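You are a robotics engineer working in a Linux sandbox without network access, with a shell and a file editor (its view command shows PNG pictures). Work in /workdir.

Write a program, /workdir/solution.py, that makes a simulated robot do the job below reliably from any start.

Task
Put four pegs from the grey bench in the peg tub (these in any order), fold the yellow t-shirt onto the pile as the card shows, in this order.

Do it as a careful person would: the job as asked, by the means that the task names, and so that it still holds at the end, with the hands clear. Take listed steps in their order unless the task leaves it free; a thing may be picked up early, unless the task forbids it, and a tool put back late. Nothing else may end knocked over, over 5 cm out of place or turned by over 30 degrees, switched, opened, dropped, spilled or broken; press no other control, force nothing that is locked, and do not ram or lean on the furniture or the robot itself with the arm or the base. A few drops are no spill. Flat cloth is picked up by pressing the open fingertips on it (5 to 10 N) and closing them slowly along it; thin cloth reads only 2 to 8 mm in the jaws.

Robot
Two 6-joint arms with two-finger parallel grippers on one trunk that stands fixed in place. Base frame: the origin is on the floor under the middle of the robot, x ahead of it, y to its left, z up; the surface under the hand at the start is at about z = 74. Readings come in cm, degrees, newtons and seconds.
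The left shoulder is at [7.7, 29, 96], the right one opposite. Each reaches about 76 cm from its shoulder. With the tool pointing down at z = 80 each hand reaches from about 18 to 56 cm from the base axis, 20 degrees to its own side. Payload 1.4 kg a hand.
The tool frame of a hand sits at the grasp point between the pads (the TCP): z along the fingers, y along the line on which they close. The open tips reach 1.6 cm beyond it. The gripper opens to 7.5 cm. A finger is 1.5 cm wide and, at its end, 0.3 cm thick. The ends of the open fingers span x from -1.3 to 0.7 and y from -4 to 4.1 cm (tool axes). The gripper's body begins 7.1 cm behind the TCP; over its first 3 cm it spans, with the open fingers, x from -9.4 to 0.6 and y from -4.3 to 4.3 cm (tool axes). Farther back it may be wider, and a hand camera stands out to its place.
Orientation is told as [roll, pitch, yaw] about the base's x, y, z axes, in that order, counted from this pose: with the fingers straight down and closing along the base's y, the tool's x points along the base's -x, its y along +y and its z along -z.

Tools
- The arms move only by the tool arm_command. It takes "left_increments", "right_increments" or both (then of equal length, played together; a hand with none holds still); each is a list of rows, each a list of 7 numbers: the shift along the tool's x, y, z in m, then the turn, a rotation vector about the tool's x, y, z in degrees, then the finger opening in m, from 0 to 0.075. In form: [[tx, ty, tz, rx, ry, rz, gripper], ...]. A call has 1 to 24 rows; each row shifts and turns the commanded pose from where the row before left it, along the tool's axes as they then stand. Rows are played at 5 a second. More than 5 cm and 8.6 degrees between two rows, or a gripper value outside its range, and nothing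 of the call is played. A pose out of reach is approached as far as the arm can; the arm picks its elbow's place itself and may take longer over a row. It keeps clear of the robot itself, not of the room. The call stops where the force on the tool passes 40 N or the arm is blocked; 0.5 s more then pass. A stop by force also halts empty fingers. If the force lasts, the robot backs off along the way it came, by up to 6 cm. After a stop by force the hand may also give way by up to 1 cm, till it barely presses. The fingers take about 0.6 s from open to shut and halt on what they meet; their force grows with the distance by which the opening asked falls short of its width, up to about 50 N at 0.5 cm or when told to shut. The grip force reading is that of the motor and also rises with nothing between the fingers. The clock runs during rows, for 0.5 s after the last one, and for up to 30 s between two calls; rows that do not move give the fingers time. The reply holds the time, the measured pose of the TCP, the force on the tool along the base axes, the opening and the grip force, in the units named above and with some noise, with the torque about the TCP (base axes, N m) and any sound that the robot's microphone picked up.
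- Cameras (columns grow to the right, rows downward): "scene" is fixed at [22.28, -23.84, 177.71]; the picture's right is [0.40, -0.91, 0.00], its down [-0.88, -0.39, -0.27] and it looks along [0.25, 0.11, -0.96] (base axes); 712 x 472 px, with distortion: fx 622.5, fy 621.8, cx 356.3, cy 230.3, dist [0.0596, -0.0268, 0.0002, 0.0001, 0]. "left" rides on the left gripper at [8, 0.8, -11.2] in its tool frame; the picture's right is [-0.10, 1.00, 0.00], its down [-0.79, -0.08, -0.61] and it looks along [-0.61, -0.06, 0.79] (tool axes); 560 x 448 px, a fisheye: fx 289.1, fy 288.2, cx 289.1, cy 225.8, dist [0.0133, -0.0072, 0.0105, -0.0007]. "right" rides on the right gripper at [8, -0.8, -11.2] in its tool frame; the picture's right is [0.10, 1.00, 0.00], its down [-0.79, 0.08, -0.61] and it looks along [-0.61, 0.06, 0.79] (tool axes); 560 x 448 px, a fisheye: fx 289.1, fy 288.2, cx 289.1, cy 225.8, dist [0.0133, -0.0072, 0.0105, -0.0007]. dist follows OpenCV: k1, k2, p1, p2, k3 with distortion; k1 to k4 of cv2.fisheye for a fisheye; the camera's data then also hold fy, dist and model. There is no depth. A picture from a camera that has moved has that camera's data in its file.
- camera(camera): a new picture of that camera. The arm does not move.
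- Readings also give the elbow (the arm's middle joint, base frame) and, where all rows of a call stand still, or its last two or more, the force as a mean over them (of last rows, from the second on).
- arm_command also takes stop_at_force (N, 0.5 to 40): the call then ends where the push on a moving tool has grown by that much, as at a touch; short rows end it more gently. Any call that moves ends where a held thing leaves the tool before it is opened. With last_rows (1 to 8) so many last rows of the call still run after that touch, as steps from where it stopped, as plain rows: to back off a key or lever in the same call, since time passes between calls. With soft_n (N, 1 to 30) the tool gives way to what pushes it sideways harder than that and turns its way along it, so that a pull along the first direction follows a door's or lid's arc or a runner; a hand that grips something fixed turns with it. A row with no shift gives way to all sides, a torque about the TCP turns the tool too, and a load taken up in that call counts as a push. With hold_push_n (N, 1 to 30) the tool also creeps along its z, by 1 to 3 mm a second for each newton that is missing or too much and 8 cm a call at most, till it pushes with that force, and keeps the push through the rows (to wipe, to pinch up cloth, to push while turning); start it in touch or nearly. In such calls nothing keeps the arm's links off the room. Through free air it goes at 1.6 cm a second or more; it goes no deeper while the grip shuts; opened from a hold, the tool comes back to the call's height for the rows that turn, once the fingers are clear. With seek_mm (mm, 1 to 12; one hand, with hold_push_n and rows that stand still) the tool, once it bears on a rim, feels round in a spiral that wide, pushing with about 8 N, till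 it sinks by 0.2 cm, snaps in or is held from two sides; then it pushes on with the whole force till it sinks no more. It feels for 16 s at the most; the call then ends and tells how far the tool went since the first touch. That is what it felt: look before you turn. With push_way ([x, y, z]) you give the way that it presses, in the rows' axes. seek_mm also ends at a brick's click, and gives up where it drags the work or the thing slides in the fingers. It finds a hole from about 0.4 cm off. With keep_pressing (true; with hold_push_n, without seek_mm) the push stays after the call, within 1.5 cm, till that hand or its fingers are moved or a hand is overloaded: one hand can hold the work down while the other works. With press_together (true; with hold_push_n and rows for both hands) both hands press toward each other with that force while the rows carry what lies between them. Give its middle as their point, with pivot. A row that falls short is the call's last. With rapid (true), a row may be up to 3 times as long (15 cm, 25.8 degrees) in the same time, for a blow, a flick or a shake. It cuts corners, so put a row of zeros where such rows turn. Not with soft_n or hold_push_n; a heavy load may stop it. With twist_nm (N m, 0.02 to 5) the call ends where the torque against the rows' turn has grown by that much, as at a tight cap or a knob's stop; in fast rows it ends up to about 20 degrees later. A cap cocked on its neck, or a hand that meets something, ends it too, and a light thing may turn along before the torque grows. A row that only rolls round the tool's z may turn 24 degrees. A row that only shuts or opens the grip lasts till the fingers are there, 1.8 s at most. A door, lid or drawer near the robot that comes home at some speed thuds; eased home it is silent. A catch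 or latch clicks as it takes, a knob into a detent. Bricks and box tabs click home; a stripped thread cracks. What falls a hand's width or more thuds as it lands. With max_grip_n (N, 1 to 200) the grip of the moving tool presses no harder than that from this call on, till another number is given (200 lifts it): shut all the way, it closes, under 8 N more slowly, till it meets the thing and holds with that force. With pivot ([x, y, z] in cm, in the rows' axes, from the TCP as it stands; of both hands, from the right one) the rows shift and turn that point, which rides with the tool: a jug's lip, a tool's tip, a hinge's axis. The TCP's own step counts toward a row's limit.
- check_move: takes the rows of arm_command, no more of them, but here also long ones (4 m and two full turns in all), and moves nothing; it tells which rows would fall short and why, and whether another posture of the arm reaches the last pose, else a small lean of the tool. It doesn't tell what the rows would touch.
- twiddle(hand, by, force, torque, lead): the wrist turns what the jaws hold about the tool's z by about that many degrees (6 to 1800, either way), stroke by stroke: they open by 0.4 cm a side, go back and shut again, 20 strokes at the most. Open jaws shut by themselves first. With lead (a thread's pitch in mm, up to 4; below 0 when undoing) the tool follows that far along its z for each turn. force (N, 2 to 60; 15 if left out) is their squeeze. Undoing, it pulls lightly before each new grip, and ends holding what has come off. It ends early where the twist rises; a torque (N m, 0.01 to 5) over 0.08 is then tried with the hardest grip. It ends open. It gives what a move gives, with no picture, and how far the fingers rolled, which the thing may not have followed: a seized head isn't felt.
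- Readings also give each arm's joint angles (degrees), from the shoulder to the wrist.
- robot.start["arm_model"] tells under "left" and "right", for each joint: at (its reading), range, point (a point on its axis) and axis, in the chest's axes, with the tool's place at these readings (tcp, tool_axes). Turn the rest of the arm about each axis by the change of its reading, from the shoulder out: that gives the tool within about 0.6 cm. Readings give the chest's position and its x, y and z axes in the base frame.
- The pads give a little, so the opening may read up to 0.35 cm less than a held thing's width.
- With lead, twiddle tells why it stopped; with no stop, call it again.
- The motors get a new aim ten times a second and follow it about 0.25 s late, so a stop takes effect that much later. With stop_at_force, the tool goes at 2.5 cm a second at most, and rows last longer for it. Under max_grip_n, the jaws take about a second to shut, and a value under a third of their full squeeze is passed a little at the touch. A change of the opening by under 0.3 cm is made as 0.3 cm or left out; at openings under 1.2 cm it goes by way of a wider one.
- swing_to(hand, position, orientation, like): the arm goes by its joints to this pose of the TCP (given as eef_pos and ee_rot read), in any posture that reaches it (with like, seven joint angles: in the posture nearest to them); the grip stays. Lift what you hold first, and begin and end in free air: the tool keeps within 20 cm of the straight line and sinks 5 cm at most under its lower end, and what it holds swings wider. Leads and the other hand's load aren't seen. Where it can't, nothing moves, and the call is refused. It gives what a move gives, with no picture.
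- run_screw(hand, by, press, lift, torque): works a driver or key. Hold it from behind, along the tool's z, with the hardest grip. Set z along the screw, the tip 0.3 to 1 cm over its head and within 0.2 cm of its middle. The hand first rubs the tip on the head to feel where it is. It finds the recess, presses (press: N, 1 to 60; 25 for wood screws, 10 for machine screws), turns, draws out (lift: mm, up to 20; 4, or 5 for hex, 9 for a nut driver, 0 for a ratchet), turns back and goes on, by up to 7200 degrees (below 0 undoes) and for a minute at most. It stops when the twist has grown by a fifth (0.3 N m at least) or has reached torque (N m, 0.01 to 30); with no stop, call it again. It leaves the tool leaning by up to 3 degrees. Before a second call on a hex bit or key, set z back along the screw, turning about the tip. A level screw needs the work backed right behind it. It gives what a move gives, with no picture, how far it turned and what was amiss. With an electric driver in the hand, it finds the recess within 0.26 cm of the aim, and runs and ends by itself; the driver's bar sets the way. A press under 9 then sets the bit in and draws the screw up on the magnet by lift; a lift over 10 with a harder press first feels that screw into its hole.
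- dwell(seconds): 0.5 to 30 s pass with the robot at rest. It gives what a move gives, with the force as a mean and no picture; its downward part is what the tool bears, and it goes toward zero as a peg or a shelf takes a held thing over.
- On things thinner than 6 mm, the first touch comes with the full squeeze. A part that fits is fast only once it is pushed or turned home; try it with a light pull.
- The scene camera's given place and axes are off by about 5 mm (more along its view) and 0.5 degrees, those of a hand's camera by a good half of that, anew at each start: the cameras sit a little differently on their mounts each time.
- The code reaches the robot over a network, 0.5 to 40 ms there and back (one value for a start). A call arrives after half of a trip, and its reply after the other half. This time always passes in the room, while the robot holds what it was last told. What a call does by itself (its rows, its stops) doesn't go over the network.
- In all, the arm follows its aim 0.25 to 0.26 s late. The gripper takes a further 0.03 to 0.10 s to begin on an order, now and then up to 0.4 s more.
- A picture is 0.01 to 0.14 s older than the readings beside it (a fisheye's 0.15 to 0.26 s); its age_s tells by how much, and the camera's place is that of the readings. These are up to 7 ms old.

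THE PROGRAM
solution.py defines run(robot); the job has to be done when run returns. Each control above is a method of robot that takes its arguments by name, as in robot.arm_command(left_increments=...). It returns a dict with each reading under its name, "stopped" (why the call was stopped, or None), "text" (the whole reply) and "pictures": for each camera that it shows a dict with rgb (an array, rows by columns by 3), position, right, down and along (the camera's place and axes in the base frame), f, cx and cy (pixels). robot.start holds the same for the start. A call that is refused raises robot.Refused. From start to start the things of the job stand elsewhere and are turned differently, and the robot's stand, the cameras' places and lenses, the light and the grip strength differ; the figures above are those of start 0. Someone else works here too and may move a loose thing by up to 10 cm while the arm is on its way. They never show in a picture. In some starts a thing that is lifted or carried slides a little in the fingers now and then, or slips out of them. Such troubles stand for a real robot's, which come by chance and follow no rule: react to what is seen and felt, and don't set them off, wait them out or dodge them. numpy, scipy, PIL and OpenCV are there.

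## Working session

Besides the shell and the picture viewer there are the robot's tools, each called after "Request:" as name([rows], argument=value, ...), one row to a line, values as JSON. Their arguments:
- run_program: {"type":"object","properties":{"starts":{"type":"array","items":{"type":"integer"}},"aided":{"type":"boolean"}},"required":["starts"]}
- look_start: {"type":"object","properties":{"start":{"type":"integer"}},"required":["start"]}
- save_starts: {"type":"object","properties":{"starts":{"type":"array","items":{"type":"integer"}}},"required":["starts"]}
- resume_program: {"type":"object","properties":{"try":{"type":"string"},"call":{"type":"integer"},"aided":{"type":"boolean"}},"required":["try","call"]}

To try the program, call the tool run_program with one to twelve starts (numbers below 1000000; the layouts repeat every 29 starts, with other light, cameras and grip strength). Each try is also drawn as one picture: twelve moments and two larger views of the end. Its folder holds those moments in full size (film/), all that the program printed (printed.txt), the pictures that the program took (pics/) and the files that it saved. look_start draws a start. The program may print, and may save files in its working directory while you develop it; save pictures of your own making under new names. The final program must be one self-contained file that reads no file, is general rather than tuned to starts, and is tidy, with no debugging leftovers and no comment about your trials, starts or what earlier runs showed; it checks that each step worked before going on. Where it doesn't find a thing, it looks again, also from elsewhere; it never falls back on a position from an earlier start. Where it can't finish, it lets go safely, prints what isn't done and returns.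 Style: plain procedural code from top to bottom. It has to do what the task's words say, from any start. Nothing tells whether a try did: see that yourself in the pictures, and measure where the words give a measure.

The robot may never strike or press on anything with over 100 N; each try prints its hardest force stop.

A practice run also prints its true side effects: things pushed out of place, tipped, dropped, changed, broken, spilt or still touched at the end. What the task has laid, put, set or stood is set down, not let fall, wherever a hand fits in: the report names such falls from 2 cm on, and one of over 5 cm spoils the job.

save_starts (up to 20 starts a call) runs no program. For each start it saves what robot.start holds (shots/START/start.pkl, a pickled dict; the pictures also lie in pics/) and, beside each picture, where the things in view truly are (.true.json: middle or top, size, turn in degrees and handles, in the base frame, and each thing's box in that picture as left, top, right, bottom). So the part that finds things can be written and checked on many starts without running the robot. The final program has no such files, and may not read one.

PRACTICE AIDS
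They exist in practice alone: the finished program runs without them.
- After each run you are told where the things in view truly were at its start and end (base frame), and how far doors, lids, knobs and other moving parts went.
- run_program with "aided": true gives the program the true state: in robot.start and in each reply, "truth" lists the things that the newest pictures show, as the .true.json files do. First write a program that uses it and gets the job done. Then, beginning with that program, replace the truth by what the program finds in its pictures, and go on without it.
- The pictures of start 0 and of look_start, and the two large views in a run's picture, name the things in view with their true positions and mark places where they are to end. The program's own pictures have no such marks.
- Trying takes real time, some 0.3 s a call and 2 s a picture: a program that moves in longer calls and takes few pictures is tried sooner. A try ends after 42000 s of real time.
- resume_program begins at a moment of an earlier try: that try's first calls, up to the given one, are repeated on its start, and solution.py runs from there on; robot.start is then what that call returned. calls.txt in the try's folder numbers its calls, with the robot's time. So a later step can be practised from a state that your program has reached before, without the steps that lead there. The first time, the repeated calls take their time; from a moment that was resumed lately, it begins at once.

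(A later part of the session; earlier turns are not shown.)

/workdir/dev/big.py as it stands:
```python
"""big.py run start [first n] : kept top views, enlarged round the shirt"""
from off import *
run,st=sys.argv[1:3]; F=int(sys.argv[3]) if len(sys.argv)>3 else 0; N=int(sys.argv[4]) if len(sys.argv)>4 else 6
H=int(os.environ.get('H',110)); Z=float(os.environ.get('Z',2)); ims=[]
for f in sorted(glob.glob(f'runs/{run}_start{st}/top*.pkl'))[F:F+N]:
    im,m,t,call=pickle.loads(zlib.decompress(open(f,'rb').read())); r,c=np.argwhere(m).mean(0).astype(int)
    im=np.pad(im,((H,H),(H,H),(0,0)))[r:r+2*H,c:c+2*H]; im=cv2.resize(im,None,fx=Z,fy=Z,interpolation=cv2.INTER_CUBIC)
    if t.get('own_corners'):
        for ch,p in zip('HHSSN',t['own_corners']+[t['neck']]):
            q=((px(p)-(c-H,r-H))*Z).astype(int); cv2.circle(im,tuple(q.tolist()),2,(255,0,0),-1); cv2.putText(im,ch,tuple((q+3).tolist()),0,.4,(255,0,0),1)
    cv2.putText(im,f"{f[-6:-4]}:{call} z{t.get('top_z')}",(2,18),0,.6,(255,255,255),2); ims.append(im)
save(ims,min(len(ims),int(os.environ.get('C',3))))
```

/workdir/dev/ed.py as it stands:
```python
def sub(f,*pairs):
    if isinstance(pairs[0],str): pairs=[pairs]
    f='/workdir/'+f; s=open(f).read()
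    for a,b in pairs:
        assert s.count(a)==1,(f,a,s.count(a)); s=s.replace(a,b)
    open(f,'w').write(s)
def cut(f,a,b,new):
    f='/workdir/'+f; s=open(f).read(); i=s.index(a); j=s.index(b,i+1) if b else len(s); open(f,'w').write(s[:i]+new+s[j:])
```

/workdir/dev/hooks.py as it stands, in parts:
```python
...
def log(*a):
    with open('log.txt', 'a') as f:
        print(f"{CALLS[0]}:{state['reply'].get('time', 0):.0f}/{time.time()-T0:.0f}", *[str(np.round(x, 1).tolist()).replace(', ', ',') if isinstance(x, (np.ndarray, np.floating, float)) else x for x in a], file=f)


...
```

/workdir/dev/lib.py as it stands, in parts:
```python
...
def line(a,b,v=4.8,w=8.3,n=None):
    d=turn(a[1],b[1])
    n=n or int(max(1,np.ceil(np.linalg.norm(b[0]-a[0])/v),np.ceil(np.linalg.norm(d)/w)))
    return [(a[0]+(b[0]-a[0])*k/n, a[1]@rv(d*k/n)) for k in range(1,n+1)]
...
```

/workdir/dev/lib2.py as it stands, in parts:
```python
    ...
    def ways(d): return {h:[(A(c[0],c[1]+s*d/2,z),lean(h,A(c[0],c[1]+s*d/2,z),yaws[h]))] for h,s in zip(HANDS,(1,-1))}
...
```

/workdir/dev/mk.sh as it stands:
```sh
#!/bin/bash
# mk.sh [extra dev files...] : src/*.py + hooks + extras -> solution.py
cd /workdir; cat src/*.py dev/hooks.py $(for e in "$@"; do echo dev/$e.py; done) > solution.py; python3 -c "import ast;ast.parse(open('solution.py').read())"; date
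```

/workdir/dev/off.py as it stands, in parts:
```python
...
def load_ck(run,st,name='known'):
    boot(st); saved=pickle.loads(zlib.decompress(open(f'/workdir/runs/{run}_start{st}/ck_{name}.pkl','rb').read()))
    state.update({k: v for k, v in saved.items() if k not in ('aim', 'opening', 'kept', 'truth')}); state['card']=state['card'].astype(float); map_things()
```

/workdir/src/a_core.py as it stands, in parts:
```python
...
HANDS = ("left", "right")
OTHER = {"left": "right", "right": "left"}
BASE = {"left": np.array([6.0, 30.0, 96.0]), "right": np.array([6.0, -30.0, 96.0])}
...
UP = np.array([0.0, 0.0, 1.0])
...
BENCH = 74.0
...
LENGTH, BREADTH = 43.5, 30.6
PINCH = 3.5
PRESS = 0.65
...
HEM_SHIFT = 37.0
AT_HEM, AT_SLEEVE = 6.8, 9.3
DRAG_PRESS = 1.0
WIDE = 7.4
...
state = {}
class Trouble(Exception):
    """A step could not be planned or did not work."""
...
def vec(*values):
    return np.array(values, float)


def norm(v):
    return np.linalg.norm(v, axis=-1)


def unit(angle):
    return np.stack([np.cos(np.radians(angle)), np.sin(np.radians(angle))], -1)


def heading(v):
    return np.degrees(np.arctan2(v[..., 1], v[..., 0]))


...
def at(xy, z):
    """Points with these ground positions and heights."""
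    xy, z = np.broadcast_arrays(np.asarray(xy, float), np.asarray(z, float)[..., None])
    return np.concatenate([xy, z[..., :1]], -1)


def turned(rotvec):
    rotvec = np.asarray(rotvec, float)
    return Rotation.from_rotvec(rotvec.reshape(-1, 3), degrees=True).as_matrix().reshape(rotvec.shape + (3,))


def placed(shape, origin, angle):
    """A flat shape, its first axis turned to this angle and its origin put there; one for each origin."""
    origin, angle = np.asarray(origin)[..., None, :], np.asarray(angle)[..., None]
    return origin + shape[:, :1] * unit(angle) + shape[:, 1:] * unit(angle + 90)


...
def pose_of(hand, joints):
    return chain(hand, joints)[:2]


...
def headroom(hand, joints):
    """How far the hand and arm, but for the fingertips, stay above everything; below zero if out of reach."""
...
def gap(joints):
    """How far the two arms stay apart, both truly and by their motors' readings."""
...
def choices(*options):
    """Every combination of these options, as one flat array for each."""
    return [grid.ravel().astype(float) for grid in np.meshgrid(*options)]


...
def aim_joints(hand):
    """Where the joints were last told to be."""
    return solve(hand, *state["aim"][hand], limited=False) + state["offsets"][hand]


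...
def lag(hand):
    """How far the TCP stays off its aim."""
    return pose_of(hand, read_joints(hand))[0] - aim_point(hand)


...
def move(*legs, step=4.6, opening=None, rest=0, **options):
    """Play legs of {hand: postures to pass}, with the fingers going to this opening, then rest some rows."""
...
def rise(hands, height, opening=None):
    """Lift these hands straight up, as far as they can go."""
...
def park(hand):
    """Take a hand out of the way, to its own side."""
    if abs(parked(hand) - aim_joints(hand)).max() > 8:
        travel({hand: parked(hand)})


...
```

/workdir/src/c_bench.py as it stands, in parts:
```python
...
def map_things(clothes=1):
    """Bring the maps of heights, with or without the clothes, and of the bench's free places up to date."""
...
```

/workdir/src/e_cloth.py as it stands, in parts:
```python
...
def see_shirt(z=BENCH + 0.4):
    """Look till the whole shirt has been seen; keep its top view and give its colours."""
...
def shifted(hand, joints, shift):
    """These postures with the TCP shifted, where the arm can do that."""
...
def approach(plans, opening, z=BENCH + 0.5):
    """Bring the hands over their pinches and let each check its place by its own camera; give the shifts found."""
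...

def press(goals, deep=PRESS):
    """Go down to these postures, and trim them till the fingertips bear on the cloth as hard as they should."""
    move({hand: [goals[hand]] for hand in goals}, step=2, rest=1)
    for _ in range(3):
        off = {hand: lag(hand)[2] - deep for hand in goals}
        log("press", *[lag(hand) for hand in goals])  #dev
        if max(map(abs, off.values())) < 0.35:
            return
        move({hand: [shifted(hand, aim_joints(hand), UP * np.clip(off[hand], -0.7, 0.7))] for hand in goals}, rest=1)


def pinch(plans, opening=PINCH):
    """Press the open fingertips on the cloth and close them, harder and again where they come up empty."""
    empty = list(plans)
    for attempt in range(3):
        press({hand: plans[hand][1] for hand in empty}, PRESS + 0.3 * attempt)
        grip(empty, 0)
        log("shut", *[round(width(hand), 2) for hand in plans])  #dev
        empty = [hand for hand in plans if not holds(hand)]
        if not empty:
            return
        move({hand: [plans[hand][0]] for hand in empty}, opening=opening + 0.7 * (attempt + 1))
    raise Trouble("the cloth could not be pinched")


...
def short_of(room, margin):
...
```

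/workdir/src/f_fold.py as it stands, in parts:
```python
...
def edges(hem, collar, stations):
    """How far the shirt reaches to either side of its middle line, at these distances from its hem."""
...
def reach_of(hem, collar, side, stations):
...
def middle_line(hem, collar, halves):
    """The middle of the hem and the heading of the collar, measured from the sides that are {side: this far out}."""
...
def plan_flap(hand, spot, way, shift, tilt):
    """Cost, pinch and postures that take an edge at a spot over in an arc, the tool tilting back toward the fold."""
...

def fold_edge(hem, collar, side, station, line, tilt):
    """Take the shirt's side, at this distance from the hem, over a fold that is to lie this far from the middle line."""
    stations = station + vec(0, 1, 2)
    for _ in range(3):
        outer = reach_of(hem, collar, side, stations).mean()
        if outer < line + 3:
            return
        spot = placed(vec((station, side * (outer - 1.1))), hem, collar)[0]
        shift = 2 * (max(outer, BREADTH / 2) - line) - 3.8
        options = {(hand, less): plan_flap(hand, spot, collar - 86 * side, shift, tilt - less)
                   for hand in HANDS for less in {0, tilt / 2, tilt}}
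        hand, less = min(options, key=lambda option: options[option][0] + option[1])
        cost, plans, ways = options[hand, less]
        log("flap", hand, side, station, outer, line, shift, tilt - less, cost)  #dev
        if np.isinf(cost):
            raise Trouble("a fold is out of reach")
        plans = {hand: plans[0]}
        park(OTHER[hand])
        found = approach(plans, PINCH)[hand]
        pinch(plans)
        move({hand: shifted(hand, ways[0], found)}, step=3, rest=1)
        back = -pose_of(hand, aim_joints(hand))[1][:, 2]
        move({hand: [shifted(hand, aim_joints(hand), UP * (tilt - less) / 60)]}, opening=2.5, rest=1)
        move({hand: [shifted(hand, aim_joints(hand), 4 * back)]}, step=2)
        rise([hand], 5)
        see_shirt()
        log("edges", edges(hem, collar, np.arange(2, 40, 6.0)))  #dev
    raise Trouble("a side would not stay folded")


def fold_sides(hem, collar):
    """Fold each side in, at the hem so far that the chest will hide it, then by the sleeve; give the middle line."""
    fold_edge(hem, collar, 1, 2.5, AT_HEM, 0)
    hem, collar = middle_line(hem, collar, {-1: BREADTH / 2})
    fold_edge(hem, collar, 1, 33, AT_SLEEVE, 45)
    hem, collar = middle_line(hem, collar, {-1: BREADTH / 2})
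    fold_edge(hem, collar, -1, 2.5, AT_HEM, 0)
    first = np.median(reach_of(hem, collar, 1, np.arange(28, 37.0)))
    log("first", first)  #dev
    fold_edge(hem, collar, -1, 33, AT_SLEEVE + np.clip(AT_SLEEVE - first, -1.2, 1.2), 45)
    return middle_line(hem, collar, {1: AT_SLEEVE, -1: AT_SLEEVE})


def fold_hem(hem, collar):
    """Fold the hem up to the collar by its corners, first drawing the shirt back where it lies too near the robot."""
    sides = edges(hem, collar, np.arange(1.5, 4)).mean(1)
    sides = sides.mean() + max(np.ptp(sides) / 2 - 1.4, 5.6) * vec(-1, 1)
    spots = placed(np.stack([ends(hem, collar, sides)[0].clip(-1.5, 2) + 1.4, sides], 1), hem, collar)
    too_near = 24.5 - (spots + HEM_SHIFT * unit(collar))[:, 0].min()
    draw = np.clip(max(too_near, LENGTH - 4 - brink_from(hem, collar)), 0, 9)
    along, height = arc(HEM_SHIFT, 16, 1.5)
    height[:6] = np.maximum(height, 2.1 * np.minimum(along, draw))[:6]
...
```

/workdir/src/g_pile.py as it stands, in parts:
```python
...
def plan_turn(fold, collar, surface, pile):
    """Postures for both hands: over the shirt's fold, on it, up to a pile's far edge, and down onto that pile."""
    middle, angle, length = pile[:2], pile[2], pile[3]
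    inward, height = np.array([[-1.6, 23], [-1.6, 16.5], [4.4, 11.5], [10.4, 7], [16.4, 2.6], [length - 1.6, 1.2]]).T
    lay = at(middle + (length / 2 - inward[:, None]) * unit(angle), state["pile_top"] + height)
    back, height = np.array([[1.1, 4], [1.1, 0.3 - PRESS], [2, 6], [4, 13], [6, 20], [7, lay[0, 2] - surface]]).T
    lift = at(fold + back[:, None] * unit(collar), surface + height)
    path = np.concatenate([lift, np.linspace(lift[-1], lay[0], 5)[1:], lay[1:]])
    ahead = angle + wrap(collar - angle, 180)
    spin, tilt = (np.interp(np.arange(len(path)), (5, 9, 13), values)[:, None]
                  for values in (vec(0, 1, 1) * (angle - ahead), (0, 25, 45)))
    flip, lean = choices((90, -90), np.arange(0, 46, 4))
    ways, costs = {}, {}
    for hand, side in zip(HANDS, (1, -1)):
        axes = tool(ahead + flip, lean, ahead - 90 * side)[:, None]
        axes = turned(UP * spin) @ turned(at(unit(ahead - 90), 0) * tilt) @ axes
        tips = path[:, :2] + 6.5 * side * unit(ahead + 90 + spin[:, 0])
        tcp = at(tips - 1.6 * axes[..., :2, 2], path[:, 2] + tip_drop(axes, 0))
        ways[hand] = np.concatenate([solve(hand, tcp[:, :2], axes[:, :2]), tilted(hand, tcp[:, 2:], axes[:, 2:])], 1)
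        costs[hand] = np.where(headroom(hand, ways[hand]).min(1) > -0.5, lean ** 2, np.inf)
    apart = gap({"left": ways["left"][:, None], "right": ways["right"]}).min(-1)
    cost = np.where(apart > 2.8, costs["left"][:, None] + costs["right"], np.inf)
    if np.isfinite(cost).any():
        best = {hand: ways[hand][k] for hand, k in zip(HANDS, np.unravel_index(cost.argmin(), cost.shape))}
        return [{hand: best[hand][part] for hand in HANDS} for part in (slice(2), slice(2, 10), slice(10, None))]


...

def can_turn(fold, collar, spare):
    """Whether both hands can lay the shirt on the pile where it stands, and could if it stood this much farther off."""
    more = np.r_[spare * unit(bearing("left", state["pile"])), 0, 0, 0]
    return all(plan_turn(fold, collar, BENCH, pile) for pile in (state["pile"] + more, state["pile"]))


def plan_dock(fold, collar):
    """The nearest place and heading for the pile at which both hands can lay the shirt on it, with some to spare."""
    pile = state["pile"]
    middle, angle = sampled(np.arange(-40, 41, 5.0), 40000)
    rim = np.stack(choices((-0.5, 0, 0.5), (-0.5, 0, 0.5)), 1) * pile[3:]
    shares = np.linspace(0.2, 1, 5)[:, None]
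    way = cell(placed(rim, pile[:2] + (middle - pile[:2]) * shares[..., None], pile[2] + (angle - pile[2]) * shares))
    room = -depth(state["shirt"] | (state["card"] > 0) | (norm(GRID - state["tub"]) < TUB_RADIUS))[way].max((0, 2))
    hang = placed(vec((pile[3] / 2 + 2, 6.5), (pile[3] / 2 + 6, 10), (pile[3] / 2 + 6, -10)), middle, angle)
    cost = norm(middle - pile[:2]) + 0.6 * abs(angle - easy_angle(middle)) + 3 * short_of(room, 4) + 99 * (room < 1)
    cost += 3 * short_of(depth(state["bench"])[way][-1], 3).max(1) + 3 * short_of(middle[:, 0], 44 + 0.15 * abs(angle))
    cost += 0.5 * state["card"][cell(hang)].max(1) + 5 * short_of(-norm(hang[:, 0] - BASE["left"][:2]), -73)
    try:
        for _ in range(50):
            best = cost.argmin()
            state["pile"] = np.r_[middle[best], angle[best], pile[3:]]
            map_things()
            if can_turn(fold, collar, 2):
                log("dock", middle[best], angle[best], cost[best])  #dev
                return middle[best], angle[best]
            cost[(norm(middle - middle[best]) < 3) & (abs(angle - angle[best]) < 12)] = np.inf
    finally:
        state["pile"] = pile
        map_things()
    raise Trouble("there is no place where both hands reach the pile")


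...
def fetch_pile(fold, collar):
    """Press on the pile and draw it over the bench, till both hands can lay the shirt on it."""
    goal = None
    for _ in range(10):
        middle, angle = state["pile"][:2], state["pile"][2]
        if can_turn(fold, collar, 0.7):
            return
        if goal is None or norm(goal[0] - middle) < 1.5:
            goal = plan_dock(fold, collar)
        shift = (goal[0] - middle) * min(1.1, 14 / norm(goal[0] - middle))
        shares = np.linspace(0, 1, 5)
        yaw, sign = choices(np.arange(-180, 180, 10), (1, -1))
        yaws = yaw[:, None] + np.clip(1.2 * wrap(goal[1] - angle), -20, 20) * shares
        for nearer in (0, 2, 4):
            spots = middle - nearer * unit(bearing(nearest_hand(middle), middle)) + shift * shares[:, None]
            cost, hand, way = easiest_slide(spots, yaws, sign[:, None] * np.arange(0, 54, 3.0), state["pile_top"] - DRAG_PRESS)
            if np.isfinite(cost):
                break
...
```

View /workdir/tmp/s.png

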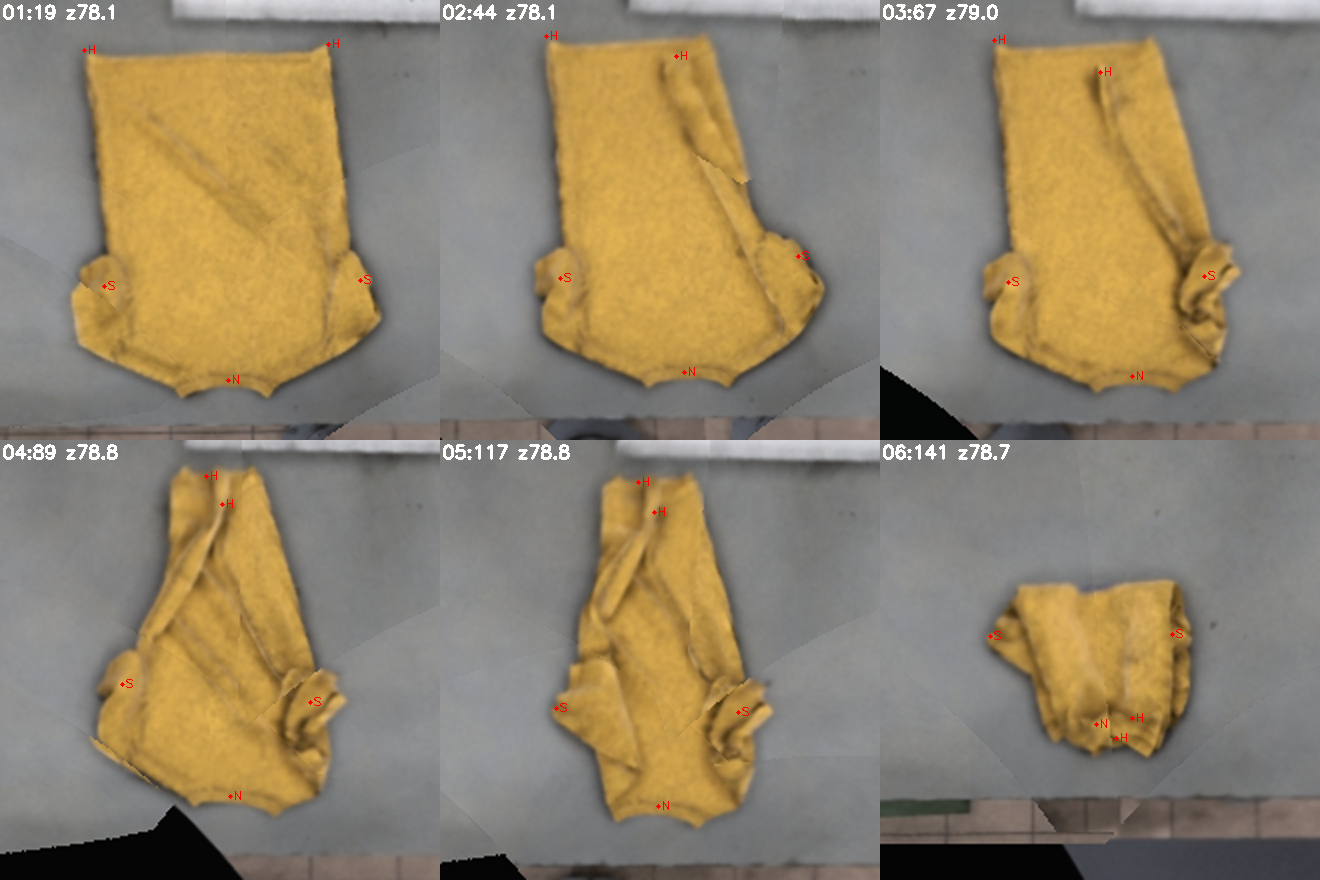

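```bash
cd /workdir; grep -E "flap|edges" runs/031_start124/log.txt | cut -c1-200; for s in 117 124 129 133 118 130; do grep -E "flap|edges" runs/030_start$s/log.txt | cut -d' ' -f2- | cut -c1-130; echo; done; cat dev/r6.py
```

```text
19:613/1217 flap right 1 2.5 14.5 6.8 13.2 0 21.4
44:654/1321 edges [[-14.8,-14.5,-14.5,-14.8,-18.5,-18.0,-12.0],[5.2,6.5,7.8,8.0,14.0,16.5,11.5]]
44:654/1321 flap right 1 33 15.1 9.3 8.2 45 3.9
67:683/1403 edges [[-15.8,-15.5,-15.5,-15.2,-18.2,-18.2,-14.2],[4.5,5.8,7.2,8.5,10.2,9.5,9.2]]
67:683/1403 flap left -1 2.5 15.3 6.8 13.3 0 20.2
89:717/1489 edges [[-7.2,-7.8,-10.0,-14.2,-17.8,-18.5,-9.8],[4.0,5.5,6.8,7.8,10.2,8.8,8.0]]
89:717/1489 flap right -1 33 15.9 9.6 8.8 45 6.6
117:770/1695 edges [[-7.2,-8.0,-10.8,-12.0,-15.5,-10.8,-10.0],[4.5,5.5,6.8,7.5,9.8,8.0,6.8]]
flap right 1 2.5 14.8 8.0 10.0 0 14.2
edges [[-13.5,-14.2,-14.0,-14.2,-15.5,-18.2,-10.0],[7.5,8.5,10.0,11.8,20.0,17.8,10.0]]
flap right 1 32 16.9 7.2 14.8 45 8.6
edges [[-15.0,-15.5,-15.5,-15.5,-16.0,-18.8,-13.2],[6.0,7.0,8.0,8.5,8.5,8.5,8.2]]
flap left -1 2.5 14.9 8.0 10.0 0 23.3
edges [[-7.8,-9.5,-11.5,-13.8,-16.5,-19.2,-10.5],[6.0,7.0,8.0,8.5,8.8,8.2,7.0]]
flap right -1 32 18.4 7.0 18.2 45 5.8
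edges [[-7.5,-9.8,-9.2,-8.8,-8.0,-7.8,-6.2],[6.0,7.0,8.0,8.5,8.8,8.5,7.2]]

flap right 1 2.5 14.3 8.0 10.0 0 21.6
edges [[-15.2,-14.8,-15.0,-14.5,-18.0,-18.8,-12.8],[8.0,8.5,9.0,10.2,15.5,18.2,11.8]]
flap right 1 32 17.0 7.2 15.0 45 11.2
edges [[-15.5,-15.0,-15.5,-15.2,-18.8,-18.2,-14.0],[7.8,8.5,8.8,8.0,7.2,6.8,6.0]]
flap left -1 2.5 15.4 8.0 10.2 0 18.9
edges [[-8.0,-8.5,-11.8,-13.5,-18.2,-18.8,-11.2],[6.8,7.8,7.8,7.5,7.0,6.5,5.2]]
flap right -1 32 18.0 8.3 14.9 45 11.3
edges [[-8.0,-8.8,-9.8,-10.0,-9.8,-9.0,-8.8],[6.8,7.8,7.8,7.5,6.8,6.0,5.0]]

flap right 1 2.5 15.6 8.0 10.6 0 15.7
edges [[-14.0,-14.5,-14.8,-15.0,-17.8,-18.2,-9.8],[7.8,8.5,9.2,11.2,17.2,18.5,11.2]]
flap right 1 32 18.2 7.2 17.3 45 16.6
edges [[-15.0,-15.5,-15.5,-15.2,-18.0,-17.2,-12.5],[7.0,7.8,8.5,8.5,8.5,7.8,7.0]]
flap left -1 2.5 14.9 8.0 10.0 0 20.2
edges [[-8.5,-9.0,-10.2,-12.2,-16.0,-17.0,-10.0],[6.2,7.0,7.8,8.5,8.5,7.8,6.8]]
flap right -1 32 16.6 7.0 14.6 45 8.9
edges [[-8.5,-9.2,-8.8,-8.8,-8.0,-7.5,-7.2],[6.2,7.2,8.0,8.2,8.2,7.2,6.2]]

flap right 1 2.5 14.9 8.0 10.0 0 18.8
edges [[-14.5,-14.8,-14.5,-14.0,-16.2,-19.8,-9.0],[7.5,8.2,9.2,11.2,15.8,18.5,10.8]]
flap left 1 32 17.7 7.2 16.3 45 15.3
edges [[-15.0,-15.2,-15.2,-15.0,-16.5,-18.2,-13.2],[7.2,7.5,8.5,9.2,9.5,9.5,8.8]]
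flap left -1 2.5 15.0 8.0 10.0 0 20.3
edges [[-8.5,-8.5,-10.8,-13.0,-17.8,-17.0,-9.8],[6.0,6.8,7.2,8.0,8.5,8.5,8.0]]
flap right -1 32 16.3 7.1 13.8 45 10.3
edges [[-8.5,-8.8,-9.2,-9.8,-9.5,-8.2,-6.5],[6.2,6.8,7.5,8.0,8.8,8.5,7.8]]

flap right 1 2.5 15.6 8.0 10.6 0 18.5
edges [[-14.0,-14.8,-14.8,-15.0,-19.2,-18.8,-12.8],[7.8,8.5,9.8,11.8,17.2,18.2,12.0]]
flap right 1 32 18.0 7.2 17.0 45 12.7
edges [[-14.5,-15.2,-15.2,-15.2,-19.5,-18.0,-12.0],[6.8,8.0,8.5,8.5,7.5,7.2,7.2]]
flap left -1 2.5 14.7 8.0 10.0 0 20.4
edges [[-6.5,-7.0,-9.8,-11.8,-16.8,-17.0,-9.5],[5.2,6.8,7.5,7.5,6.5,6.2,6.5]]
flap right -1 32 15.7 8.4 10.0 45 4.0
edges [[-6.2,-7.0,-9.5,-10.5,-12.8,-9.2,-8.0],[5.2,6.8,7.5,7.5,6.5,6.2,6.0]]

flap right 1 2.5 15.0 8.0 10.0 0 17.3
edges [[-13.2,-13.8,-14.2,-14.0,-17.0,-16.5,-9.8],[8.2,9.0,9.8,11.8,16.5,18.5,12.0]]
flap left 1 32 18.1 7.2 17.2 45 10.3
edges [[-15.5,-14.8,-15.5,-15.0,-16.5,-17.5,-12.2],[6.5,7.8,8.8,8.8,8.8,8.2,7.5]]
flap left -1 2.5 14.9 8.0 10.0 0 18.6
edges [[-7.5,-8.5,-10.2,-13.0,-17.2,-16.2,-10.5],[6.0,7.5,8.8,8.5,8.2,8.0,7.2]]
flap left -1 32 15.4 7.0 12.2 45 10.2
edges [[-7.5,-8.5,-8.5,-8.5,-7.8,-7.0,-6.5],[6.0,7.5,8.5,8.5,8.2,7.8,7.0]]

from r4 import *
np.set_printoptions(precision=1,suppress=True,linewidth=200)
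src=open('/workdir/src/g_pile.py').read(); src=src[src.index('def plan_turn'):src.index('def easy_angle')]
src=src.replace("    if np.isfinite(cost).any():","""    for h in HANDS:
        hr=headroom(h,ways[h]); print(h); 
        for r,f,l in zip(hr,flip,lean):
            if l%8==0: print(f,l,r.clip(-9,9).round().astype(int))
    print('apart',apart.max())
    if np.isfinite(cost).any():""")
exec(src)
k=int(sys.argv[1]); hem,collar=prep(k)
draw=np.clip(max(24.5-(hem+38.4*unit(collar))[0], LENGTH-4-brink_from(hem,collar)),0,9)
fold=hem+(20-draw)*unit(collar); state['shirt']=covered(placed(rect(22,19)+(11,0),fold,collar)); print(fold,collar)
state['pile'][:3]=list(map(float,sys.argv[2:5])); map_things(); print(bool(plan_turn(fold,collar,BENCH,state['pile'])))
```

```bash
cd /workdir; cat > dev/r7.py <<'E'
"""r7.py run start fx fy collar: map of can_turn round the dock"""
from off import *
np.set_printoptions(precision=1,suppress=True,linewidth=200)
run,st=sys.argv[1],int(sys.argv[2]); load_ck(run,st,'hem'); fold=vec(*map(float,sys.argv[3:5])); collar=float(sys.argv[5])
if len(sys.argv)>6:
    src=open('/workdir/src/g_pile.py').read(); src=src[src.index('def plan_turn'):src.index('def easy_angle')]
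    src=src.replace("    if np.isfinite(cost).any():","""    for h in HANDS:
        hr=headroom(h,ways[h]); print(h); 
        for r,f,l in zip(hr,flip,lean):
            if l%8==0: print(f,l,r.clip(-9,9).round().astype(int))
    print('apart',apart.max())
    if np.isfinite(cost).any():""")
    exec(src); state['pile'][:3]=list(map(float,sys.argv[6:9])); map_things(); print(bool(plan_turn(fold,collar,BENCH,state['pile'])))
else:
  t=time.time()
  for x in range(56,37,-2):
    row=''
    for y in range(-18,-40,-2):
        for a in (-10,0,10,20):
            state['pile'][:3]=x,y,a; map_things(); row+='#' if plan_turn(fold,collar,BENCH,state['pile']) else '.'
        row+=' '
    print(x,row)
  print(time.time()-t)
E
cd dev; python3 r7.py 031 124 46.7 2.8 181.4; python3 r7.py 031 124 46.7 2.8 181.4 43.2 -28.9 1.5
```

```text
56 #### #### .### .### ..#. ..#. .... .... .... .... .... 
54 #### #### #### .### .##. ..#. ..#. .... .... .... .... 
52 #### #### #### #### .##. .##. ..#. .... .... .... .... 
50 #### #### #### ###. ###. ###. .##. .... .... .... .... 
48 #### #### #### ###. ###. ###. ##.. .#.. .... .... .... 
46 ###. ###. .##. .##. .##. ##.. ##.. ##.. .#.. .... .... 
44 #.#. #.#. .#.. .#.. .#.. .#.. ##.. ##.. #... .... .... 
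42 #... .... .... .... .... .... .... .... .... .... .... 
40 .... .... .... .... .... .... .... .... .... .... .... 
38 .... .... .... .... .... .... .... .... .... .... .... 
125.18346381187439
left
90.0 0.0 [ 7  2  9 -9 -9 -9 -9 -9 -9 -9 -9 -9 -9 -9 -9]
-90.0 0.0 [ 7  2  9  9  9  9  9  9  9  9  9  9  7  2 -3]
90.0 8.0 [ 6  2  8  9  9  9 -9 -9 -9 -9 -9 -9 -9 -9 -9]
-90.0 8.0 [7 3 9 9 9 9 9 9 9 9 9 9 7 2 0]
90.0 16.0 [ 6  2  8  9  9  9 -9 -9 -9 -9 -9 -9 -9 -9 -9]
-90.0 16.0 [7 3 9 9 9 9 9 9 9 9 9 9 7 3 0]
90.0 24.0 [ 6  2  8  9  9  9 -9 -9 -9 -9 -9 -9 -9 -9 -9]
-90.0 24.0 [7 3 9 9 9 9 9 9 9 9 9 9 7 3 0]
90.0 32.0 [ 6  1  8  9  9  9 -9 -9 -9 -9 -9 -9 -9 -9 -9]
-90.0 32.0 [7 3 9 9 9 9 9 9 9 9 9 9 7 3 1]
90.0 40.0 [ 5  1  7  9  9  9 -9 -9 -9 -9 -9 -9 -9 -9 -9]
-90.0 40.0 [ 7  3  9  9  9  9  9  9  9  9  9  9  7  2 -1]
right
90.0 0.0 [ 7  2  9  9  9  9  9  9  9  9  9  9  7  2 -9]
-90.0 0.0 [-9 -9 -9 -9 -9 -9  9  9  9  9  9  9  7  2  2]
90.0 8.0 [ 7  3  9  9  9  9  9  9  9  9  9  9  7  2 -9]
-90.0 8.0 [-9 -9 -9 -9 -9 -9  9  9  9  9  9  9  7  2  2]
90.0 16.0 [ 7  3  9  9  9  9  9  9  9  9  9  9  7  3 -9]
-90.0 16.0 [-9 -9 -9 -9 -9 -9  9  9  9  9  9  9  7  2  1]
90.0 24.0 [ 7  3  9  9  9  9  9  9  9  9  9  9  7  3 -9]
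-90.0 24.0 [ 6  2 -9 -9 -9 -9  9  9  9  9  9  9  7  2  0]
90.0 32.0 [ 6  1  8  9  9  9  9  9  9  9  9  9  7 -9 -9]
-90.0 32.0 [ 6  1  8  9 -9 -9  9  9  9  9  9  9  6  1  0]
90.0 40.0 [ 4 -1  6  9  9  9  9  9  9  9  9  9  5 -9 -9]
-90.0 40.0 [ 5  1  7  9  9 -9  9  9  9  9  9  9  6  1  0]
apart 3.68719618178817
False
```

```bash
cd /workdir; python3 - <<'E'
import sys; sys.path.insert(0,'dev')
from ed import *
sub('src/a_core.py','AT_HEM, AT_SLEEVE = 6.8, 9.3\n','AT_HEM, AT_SLEEVE = 7.5, 8.8\n')
cut('src/e_cloth.py','def press(','def pinch(','''def press(goals, deep=PRESS):
    """Go down to these postures, and trim them till the fingertips bear on the cloth as hard as they should.

    An arm is the stiffer the nearer it works to its base, and so is told to go less deep there.
    """
    wanted = {hand: deep * np.clip((norm(pose_of(hand, goals[hand])[0][:2] - BASE[hand][:2]) / 46) ** 2, 0.55, 1)
              for hand in goals}
    off = {hand: deep - wanted[hand] for hand in goals}
    for _ in range(4):
        goals = {hand: shifted(hand, goals[hand], UP * np.clip(off[hand], -0.7, 0.7)) for hand in goals}
        try:
            move({hand: [goals[hand]] for hand in goals}, step=2, rest=1)
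        except Trouble:
            wanted = {hand: 0.7 * wanted[hand] for hand in goals}
            off = dict.fromkeys(goals, 0.6)
            continue
        off = {hand: lag(hand)[2] - wanted[hand] for hand in goals}
        log("press", *[np.r_[lag(hand), wanted[hand], state["reply"][hand + "_wrist_force"][2]] for hand in goals])  #dev
        if max(map(abs, off.values())) < 0.35:
            return


''')
cut('src/f_fold.py','def fold_edge','def fold_sides','''def fold_edge(hem, collar, side, stations, line, slant, tilt):
    """Take the shirt's side, where it is widest within these distances from the hem, over a fold at this line."""
    for again in range(3):
        reaches = ndimage.uniform_filter1d(reach_of(hem, collar, side, stations), 3)
        outer, station = reaches.max(), stations[reaches > reaches.max() - 0.7].mean()
        if outer < line + 2.8:
            return
        spot = placed(vec((station, side * (outer - 1.1))), hem, collar)[0]
        shift = 2 * (max(outer, BREADTH / 2 + 2 * (tilt > 0) - 2 * again) - line) - 3.8
        options = {(hand, less): plan_flap(hand, spot, collar - (90 - slant) * side, shift, tilt - less)
                   for hand in HANDS for less in {0, tilt / 2, tilt}}
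        hand, less = min(options, key=lambda option: options[option][0] + option[1])
        cost, plans, ways = options[hand, less]
        log("flap", hand, side, station, outer, line, shift, tilt - less, cost)  #dev
        if np.isinf(cost):
            raise Trouble("a fold is out of reach")
        plans = {hand: plans[0]}
        park(OTHER[hand])
        found = approach(plans, PINCH)[hand]
        pinch(plans)
        move({hand: shifted(hand, ways[0], found)}, step=3, rest=1)
        back = -pose_of(hand, aim_joints(hand))[1][:, 2]
        move({hand: [shifted(hand, aim_joints(hand), UP * (tilt - less) / 60)]}, opening=2.5, rest=1)
        move({hand: [shifted(hand, aim_joints(hand), 4 * back)]}, step=2)
        rise([hand], 5)
        see_shirt()
        log("edges", edges(hem, collar, np.arange(2, 40, 6.0)))  #dev
    raise Trouble("a side would not stay folded")


''')
cut('src/f_fold.py','def fold_sides','def fold_hem','''def fold_sides(hem, collar):
    """Fold each side in, at the hem so far that the chest will hide it, then by the sleeve; give the middle line."""
    corner, sleeve = np.arange(2, 3.1, 0.5), np.arange(25, 37.0)
    fold_edge(hem, collar, 1, corner, AT_HEM, 0, 0)
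    hem, collar = middle_line(hem, collar, {-1: BREADTH / 2})
    fold_edge(hem, collar, 1, sleeve, AT_SLEEVE, 12, 45)
    hem, collar = middle_line(hem, collar, {-1: BREADTH / 2})
    fold_edge(hem, collar, -1, corner, AT_HEM, 0, 0)
    first = np.median(reach_of(hem, collar, 1, sleeve))
    log("first", first)  #dev
    fold_edge(hem, collar, -1, sleeve, AT_SLEEVE + np.clip(AT_SLEEVE - first, -1, 0.7), 12, 45)
    return middle_line(hem, collar, {1: AT_SLEEVE, -1: AT_SLEEVE})


''')
sub('src/g_pile.py',
('''    spin, tilt = (np.interp(np.arange(len(path)), (5, 9, 13), values)[:, None]
                  for values in (vec(0, 1, 1) * (angle - ahead), (0, 25, 45)))
    flip, lean = choices((90, -90), np.arange(0, 46, 4))
''','''    spin, tilt = (np.interp(np.arange(len(path)), (5, 9, 13), values)[:, None]
                  for values in (vec(0, 1, 1) * (angle - ahead), (0, 0.55, 1)))
    flip, lean, last_tilt = choices((90, -90), np.arange(0, 41, 5), (45, 35, 25))
'''),
("turned(at(unit(ahead - 90), 0) * tilt) @ axes","turned(at(unit(ahead - 90), 0) * tilt * last_tilt[:, None, None]) @ axes"),
("> -0.5, lean ** 2, np.inf)","> -0.5, lean ** 2 + 20 * (45 - last_tilt), np.inf)"))
cut('src/g_pile.py','def can_turn','def plan_dock','''def can_turn(fold, collar, spare):
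    """Whether both hands can lay the shirt on the pile where it stands, and could if it stood this much off."""
    offs = ((0, 0, 0), (0.6, -0.8, -1.5), (0.6, -0.8, 1.5), (-1, 0, 0))
    return all(plan_turn(fold, collar, BENCH, state["pile"] + spare * vec(*off, 0, 0)) for off in offs)


''')
sub('src/g_pile.py',
("shift = (goal[0] - middle) * min(1.1, 14 / norm(goal[0] - middle))","shift = unit(heading(goal[0] - middle)) * min(norm(goal[0] - middle) + 1.8, 16)"),
("if can_turn(fold, collar, 0.7):","if can_turn(fold, collar, 0.3):"),
("3 * short_of(middle[:, 0], 44 + 0.15 * abs(angle))","3 * short_of(middle[:, 0], 43 + 0.15 * abs(angle))"))
E
cd dev; sed -i 's/for a in (-10,0,10,20)/for a in (-10,0,15)/; s/range(-18,-40,-2)/range(-22,-40,-2)/; s/range(56,37,-2)/range(52,35,-2)/' r7.py; python3 r7.py 031 124 46.7 2.8 181.4
```

```text
52 ### ### .#. .#. ... ... ... ... ... 
50 ### ##. ##. ##. .#. ... ... ... ... 
48 ### ##. ##. ##. ##. .#. ... ... ... 
46 ##. ##. ##. ##. ##. #.. ... ... ... 
44 ##. ##. ##. ##. ##. #.. #.. ... ... 
42 ##. ##. ##. ##. #.. #.. #.. ... ... 
40 .#. .#. .#. .#. ... ... ... ... ... 
38 ... ... ... ... ... ... ... ... ... 
36 ... ... ... ... ... ... ... ... ... 
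301.53204584121704
```

```bash
cd /workdir; python3 - <<'E'
import sys; sys.path.insert(0,'dev')
from ed import *
cut('src/g_pile.py','        costs[hand] = np.where(headroom(hand, ways[hand]).min(1) > -0.5, lean','def easy_angle','''        able = headroom(hand, ways[hand]).min(1) > -0.5
        ways[hand], costs[hand] = ways[hand][able], (lean ** 2 + 20 * (45 - last_tilt))[able]
        if not able.any():
            return None
    cost = costs["left"][:, None] + costs["right"]
    for pair in zip(*np.unravel_index(np.argsort(cost, None), cost.shape)):
        best = {hand: ways[hand][k] for hand, k in zip(HANDS, pair)}
        if gap(best).min() > 2.8:
            return [{hand: best[hand][part] for hand in HANDS} for part in (slice(2), slice(2, 10), slice(10, None))]


''')
E
cd dev; timeout 100 python3 - <<'E'
from off import *
load_ck('031',124,'hem'); t=time.time(); print(plan_dock(vec(46.7,2.8),181.4),time.time()-t)
E
cd ..; dev/mk.sh hooks2 z1
```

```text
dock [43.8, -26.5] -5.0 28.0
(array([ 43.75, -26.5 ]), np.float64(-5.0)) 1.586820125579834
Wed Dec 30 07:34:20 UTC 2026
```

Request:
resume_program(try="030_start124", call=368, aided=true)

```text
start 124: the program ran to its end; ended at 848 s after 165 calls; force stops 0; side effects: wash pile was pushed out of place; wash pile is still touched; wash tee is still touched; picture: runs/032_start124/film.png
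truly, at the start (base frame, cm): peg middle [33.7, 15.3, 74.8], turned -19.0 degrees; peg tub middle [47.2, 23.9, 76.3], turned -98.0 degrees; peg middle [29.9, 22.8, 74.8], turned 20.0 degrees; peg middle [33.5, 6.6, 74.8], turned -5.0 degrees; peg middle [48.0, 9.2, 74.8], turned 145.0 degrees; yellow t-shirt middle [47.5, -21.9, 76.2], its own corners (two of the hem, then the upper outer ends) [[42.7, -24.7, 74.3], [47.8, -21.3, 74.2], [51.3, -27.7, 74.1], [42.0, -10.9, 74.2]], the middle of its top edge [51.7, -18.0, 74.2], 22% lying open
truly, at the end (base frame, cm): peg middle [46.4, 43.3, 75.2], turned -16.0 degrees; peg tub middle [46.1, 41.9, 76.3], turned -100.0 degrees; peg middle [46.1, 40.5, 75.2], turned -10.0 degrees; peg middle [46.5, 43.6, 76.8], turned 162.0 degrees; peg middle [46.3, 40.7, 76.8], turned -10.0 degrees; yellow t-shirt middle [42.6, -30.8, 79.8], its own corners (two of the hem, then the upper outer ends) [[51.1, -29.5, 79.4], [49.1, -41.6, 79.1], [49.1, -34.8, 79.9], [44.1, -26.6, 79.4]], the middle of its top edge [53.6, -30.6, 78.9], 27% lying open; folded green t-shirt middle [43.5, -30.6, 77.1], turned -89.0 degrees; folded blue t-shirt middle [43.4, -31.6, 75.0], turned -92.0 degrees
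```

```bash
cd /workdir; grep -vE "shifts" runs/032_start124/log.txt | cut -c1-230 | tail -52; ls runs/032_start124/pics | grep scene; H=96 Z=1.8 C=4 python3 dev/big.py 032 124 0 8
```

```text
47:657/104 flap right 1 31.0 17.2 8.8 13.2 45 3.3
53:667/117 press [-0.3,0.4,0.1,0.4,5.5]
54:672/158 shut 0.6
68:692/225 seen 3 area 980 0.7 78.1
68:692/225 edges [[-15.5,-15.2,-15.2,-15.2,-18.2,-18.2,-13.5],[6.8,7.5,7.5,7.2,8.0,8.2,8.2]]
68:692/225 flap left -1 2.5 15.7 7.5 12.5 0 20.4
74:699/237 press [0.1,0.5,0.5,0.6,5.5]
75:700/245 shut 0.3
93:729/301 seen 4 area 817 0.6 78.2
93:729/301 edges [[-8.2,-8.2,-10.0,-13.0,-17.8,-18.0,-10.5],[6.0,6.5,7.0,7.5,7.2,7.5,7.0]]
93:729/301 first 7.5
93:729/301 flap left -1 29.5 18.4 9.5 14.0 45 9.8
98:734/309 press [-0.4,0.7,0.3,0.4,13.4]
99:735/315 shut 0.3
112:750/358 seen 5 area 686 0.5 77.8
112:750/358 edges [[-8.0,-8.0,-9.2,-9.5,-9.5,-10.0,-10.0],[6.2,7.2,7.2,7.5,7.2,7.2,6.8]]
112:750/358 checkpoint sides
112:750/358 hem fold [-6.2,5.4] [[66.5,8.6],[66.5,-3.0]] 0.0 True True
120:763/376 press [0.2,0.6,0.8,0.6,6.1] [-0.2,0.5,0.5,0.6,2.3]
121:764/385 shut 0.2 0.2
133:794/547 seen 6 area 355 0.3 78.3
133:794/547 packet [47.0,0.5] 179.7 17.8 [[-9.0,-9.0,-8.8,-8.8,-8.8,-8.8,-8.0,-0.0],[8.2,8.5,8.8,9.0,9.0,9.2,7.5,0.0]] [[0.0,0.0,-0.2,0.0,0.5],[19.0,20.0,19.5,20.0,18.8]]
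133:794/547 checkpoint hem
133:794/548 dock [42.8,-30.5] 0.0 25.3
135:799/553 press [-0.0,0.2,0.4,1.0,6.8]
136:800/554 press [-0.0,0.2,0.9,1.0,12.2]
137:803/559 dragged right [46.2,-52.8] [-2.4,15.8] [1.2,-1.4,1.0]
141:807/565 pile [45.1,-38.3] 1.6 20.9 17.7
141:807/565 slid ('gree', [46.1, -38.5, 77.1], -88.0, None, None) ('blue', [46.0, -39.4, 75.0], -91.0, None, None) ('t-sh', [38.5, 0.7, 75.4], None, 78.3, [[47.7, -7.9, 75.1], [47.3, 10.0, 75.7], [28.4, 8.7, 74.4], [29.6, -8.8, 74
143:809/567 press [0.1,0.4,0.4,0.8,7.4]
144:810/569 press [0.1,0.5,0.6,0.8,10.7]
145:812/572 dragged right [45.1,-38.3] [-2.8,9.6] [0.4,-1.1,0.8]
152:818/579 pile [42.4,-30.5] 1.5 21.2 17.9
152:818/579 slid ('gree', [43.5, -30.6, 77.1], -89.0, None, None) ('blue', [43.4, -31.6, 75.0], -92.0, None, None) ('t-sh', [38.5, 0.7, 75.4], None, 78.3, [[47.7, -7.9, 75.1], [47.3, 10.0, 75.7], [28.4, 8.7, 74.4], [29.6, -8.8, 74
152:818/580 checkpoint docked
160:832/602 press [-0.1,0.6,0.7,0.6,12.0] [-0.2,0.6,0.6,0.6,5.6]
161:833/615 shut 0.7 0.5
164:842/744 laid [0.9,0.3,0.9] [0.0,0.4,0.3] 0.6 0.5
165:848/822 STOP None ["left hand out of reach, approached as far as the arm can: row 1 (row 1: the arm can't take that pose from this posture; short by 0.0 cm and 5.0 degrees)"]
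165:848/822 Traceback (most recent call last):
  File "solution.py", line 2036, in run
    off = put_on_pile(fold, collar)
  File "solution.py", line 1847, in put_on_pile
    grip(HANDS, 2.2, rest=1)
    ~~~~^^^^^^^^^^^^^^^^^^^^
  File "solution.py", line 346, in grip
    move({hand: [aim_joints(hand)] for hand in hands}, opening=opening, rest=rest, **options)
    ~~~~^^^^^^^^^^^^^^^^^^^^^^^^^^^^^^^^^^^^^^^^^^^^^^^^^^^^^^^^^^^^^^^^^^^^^^^^^^^^^^^^^^^^^
  File "solution.py", line 342, in move
    raise Trouble(state["reply"]["stopped"] or "a move fell short")
<run_path>.Trouble: a move fell short

584_scene.json
584_scene.png
```

View /workdir/tmp/s.png

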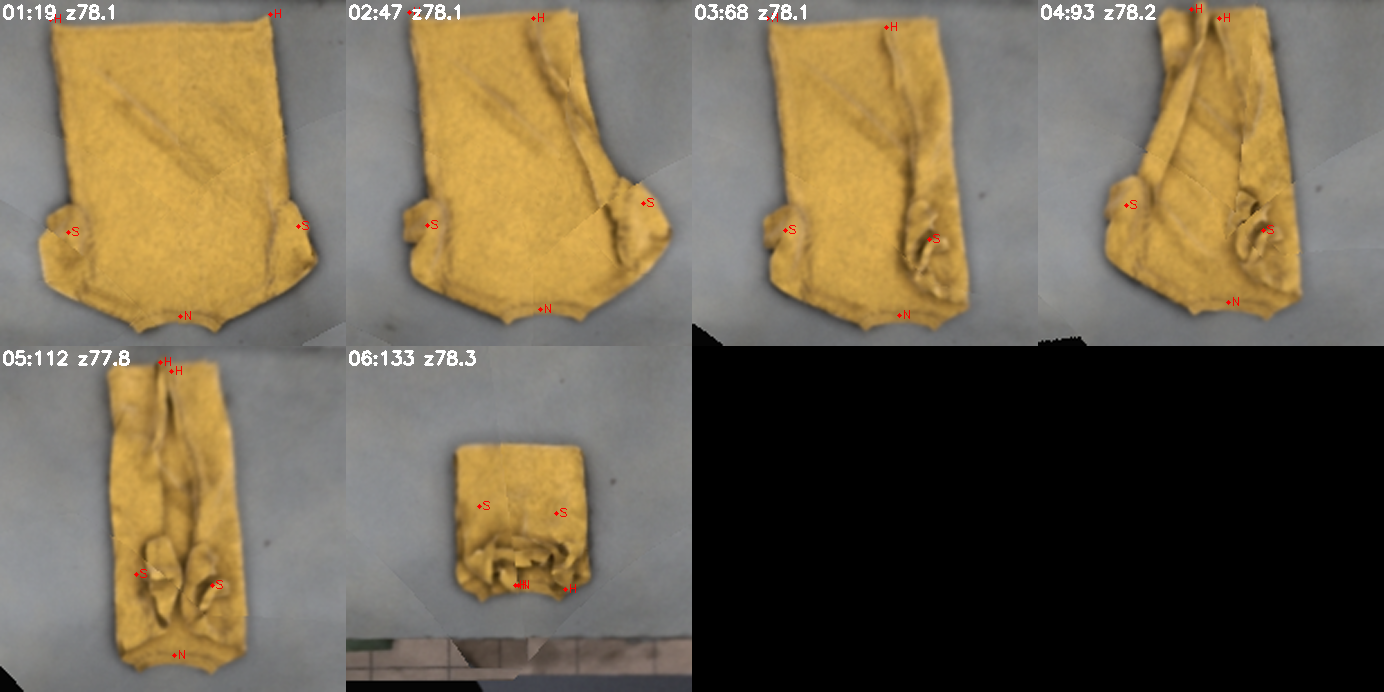

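```bash
cd /workdir; ls runs/032_start124/film; python3 - <<'E'
import cv2,numpy as np,glob
a=cv2.imread('runs/032_start124/pics/584_scene.png'); f=cv2.imread('runs/032_start124/film.png'); print(a.shape,f.shape)
b=f[600:]
a=cv2.resize(a[200:472,300:712],None,fx=1.47,fy=1.47,interpolation=cv2.INTER_CUBIC); a=cv2.resize(a,(606,400))
cv2.imwrite('tmp/s.png',np.hstack([a,b[:,:1280]]))
E
```

```text
00_581s.png
01_612s.png
02_612s.png
03_647s.png
04_681s.png
05_717s.png
06_717s.png
07_758s.png
08_798s.png
09_838s.png
10_838s.png
11_848s.png
(472, 712, 3) (1000, 1280, 3)
```

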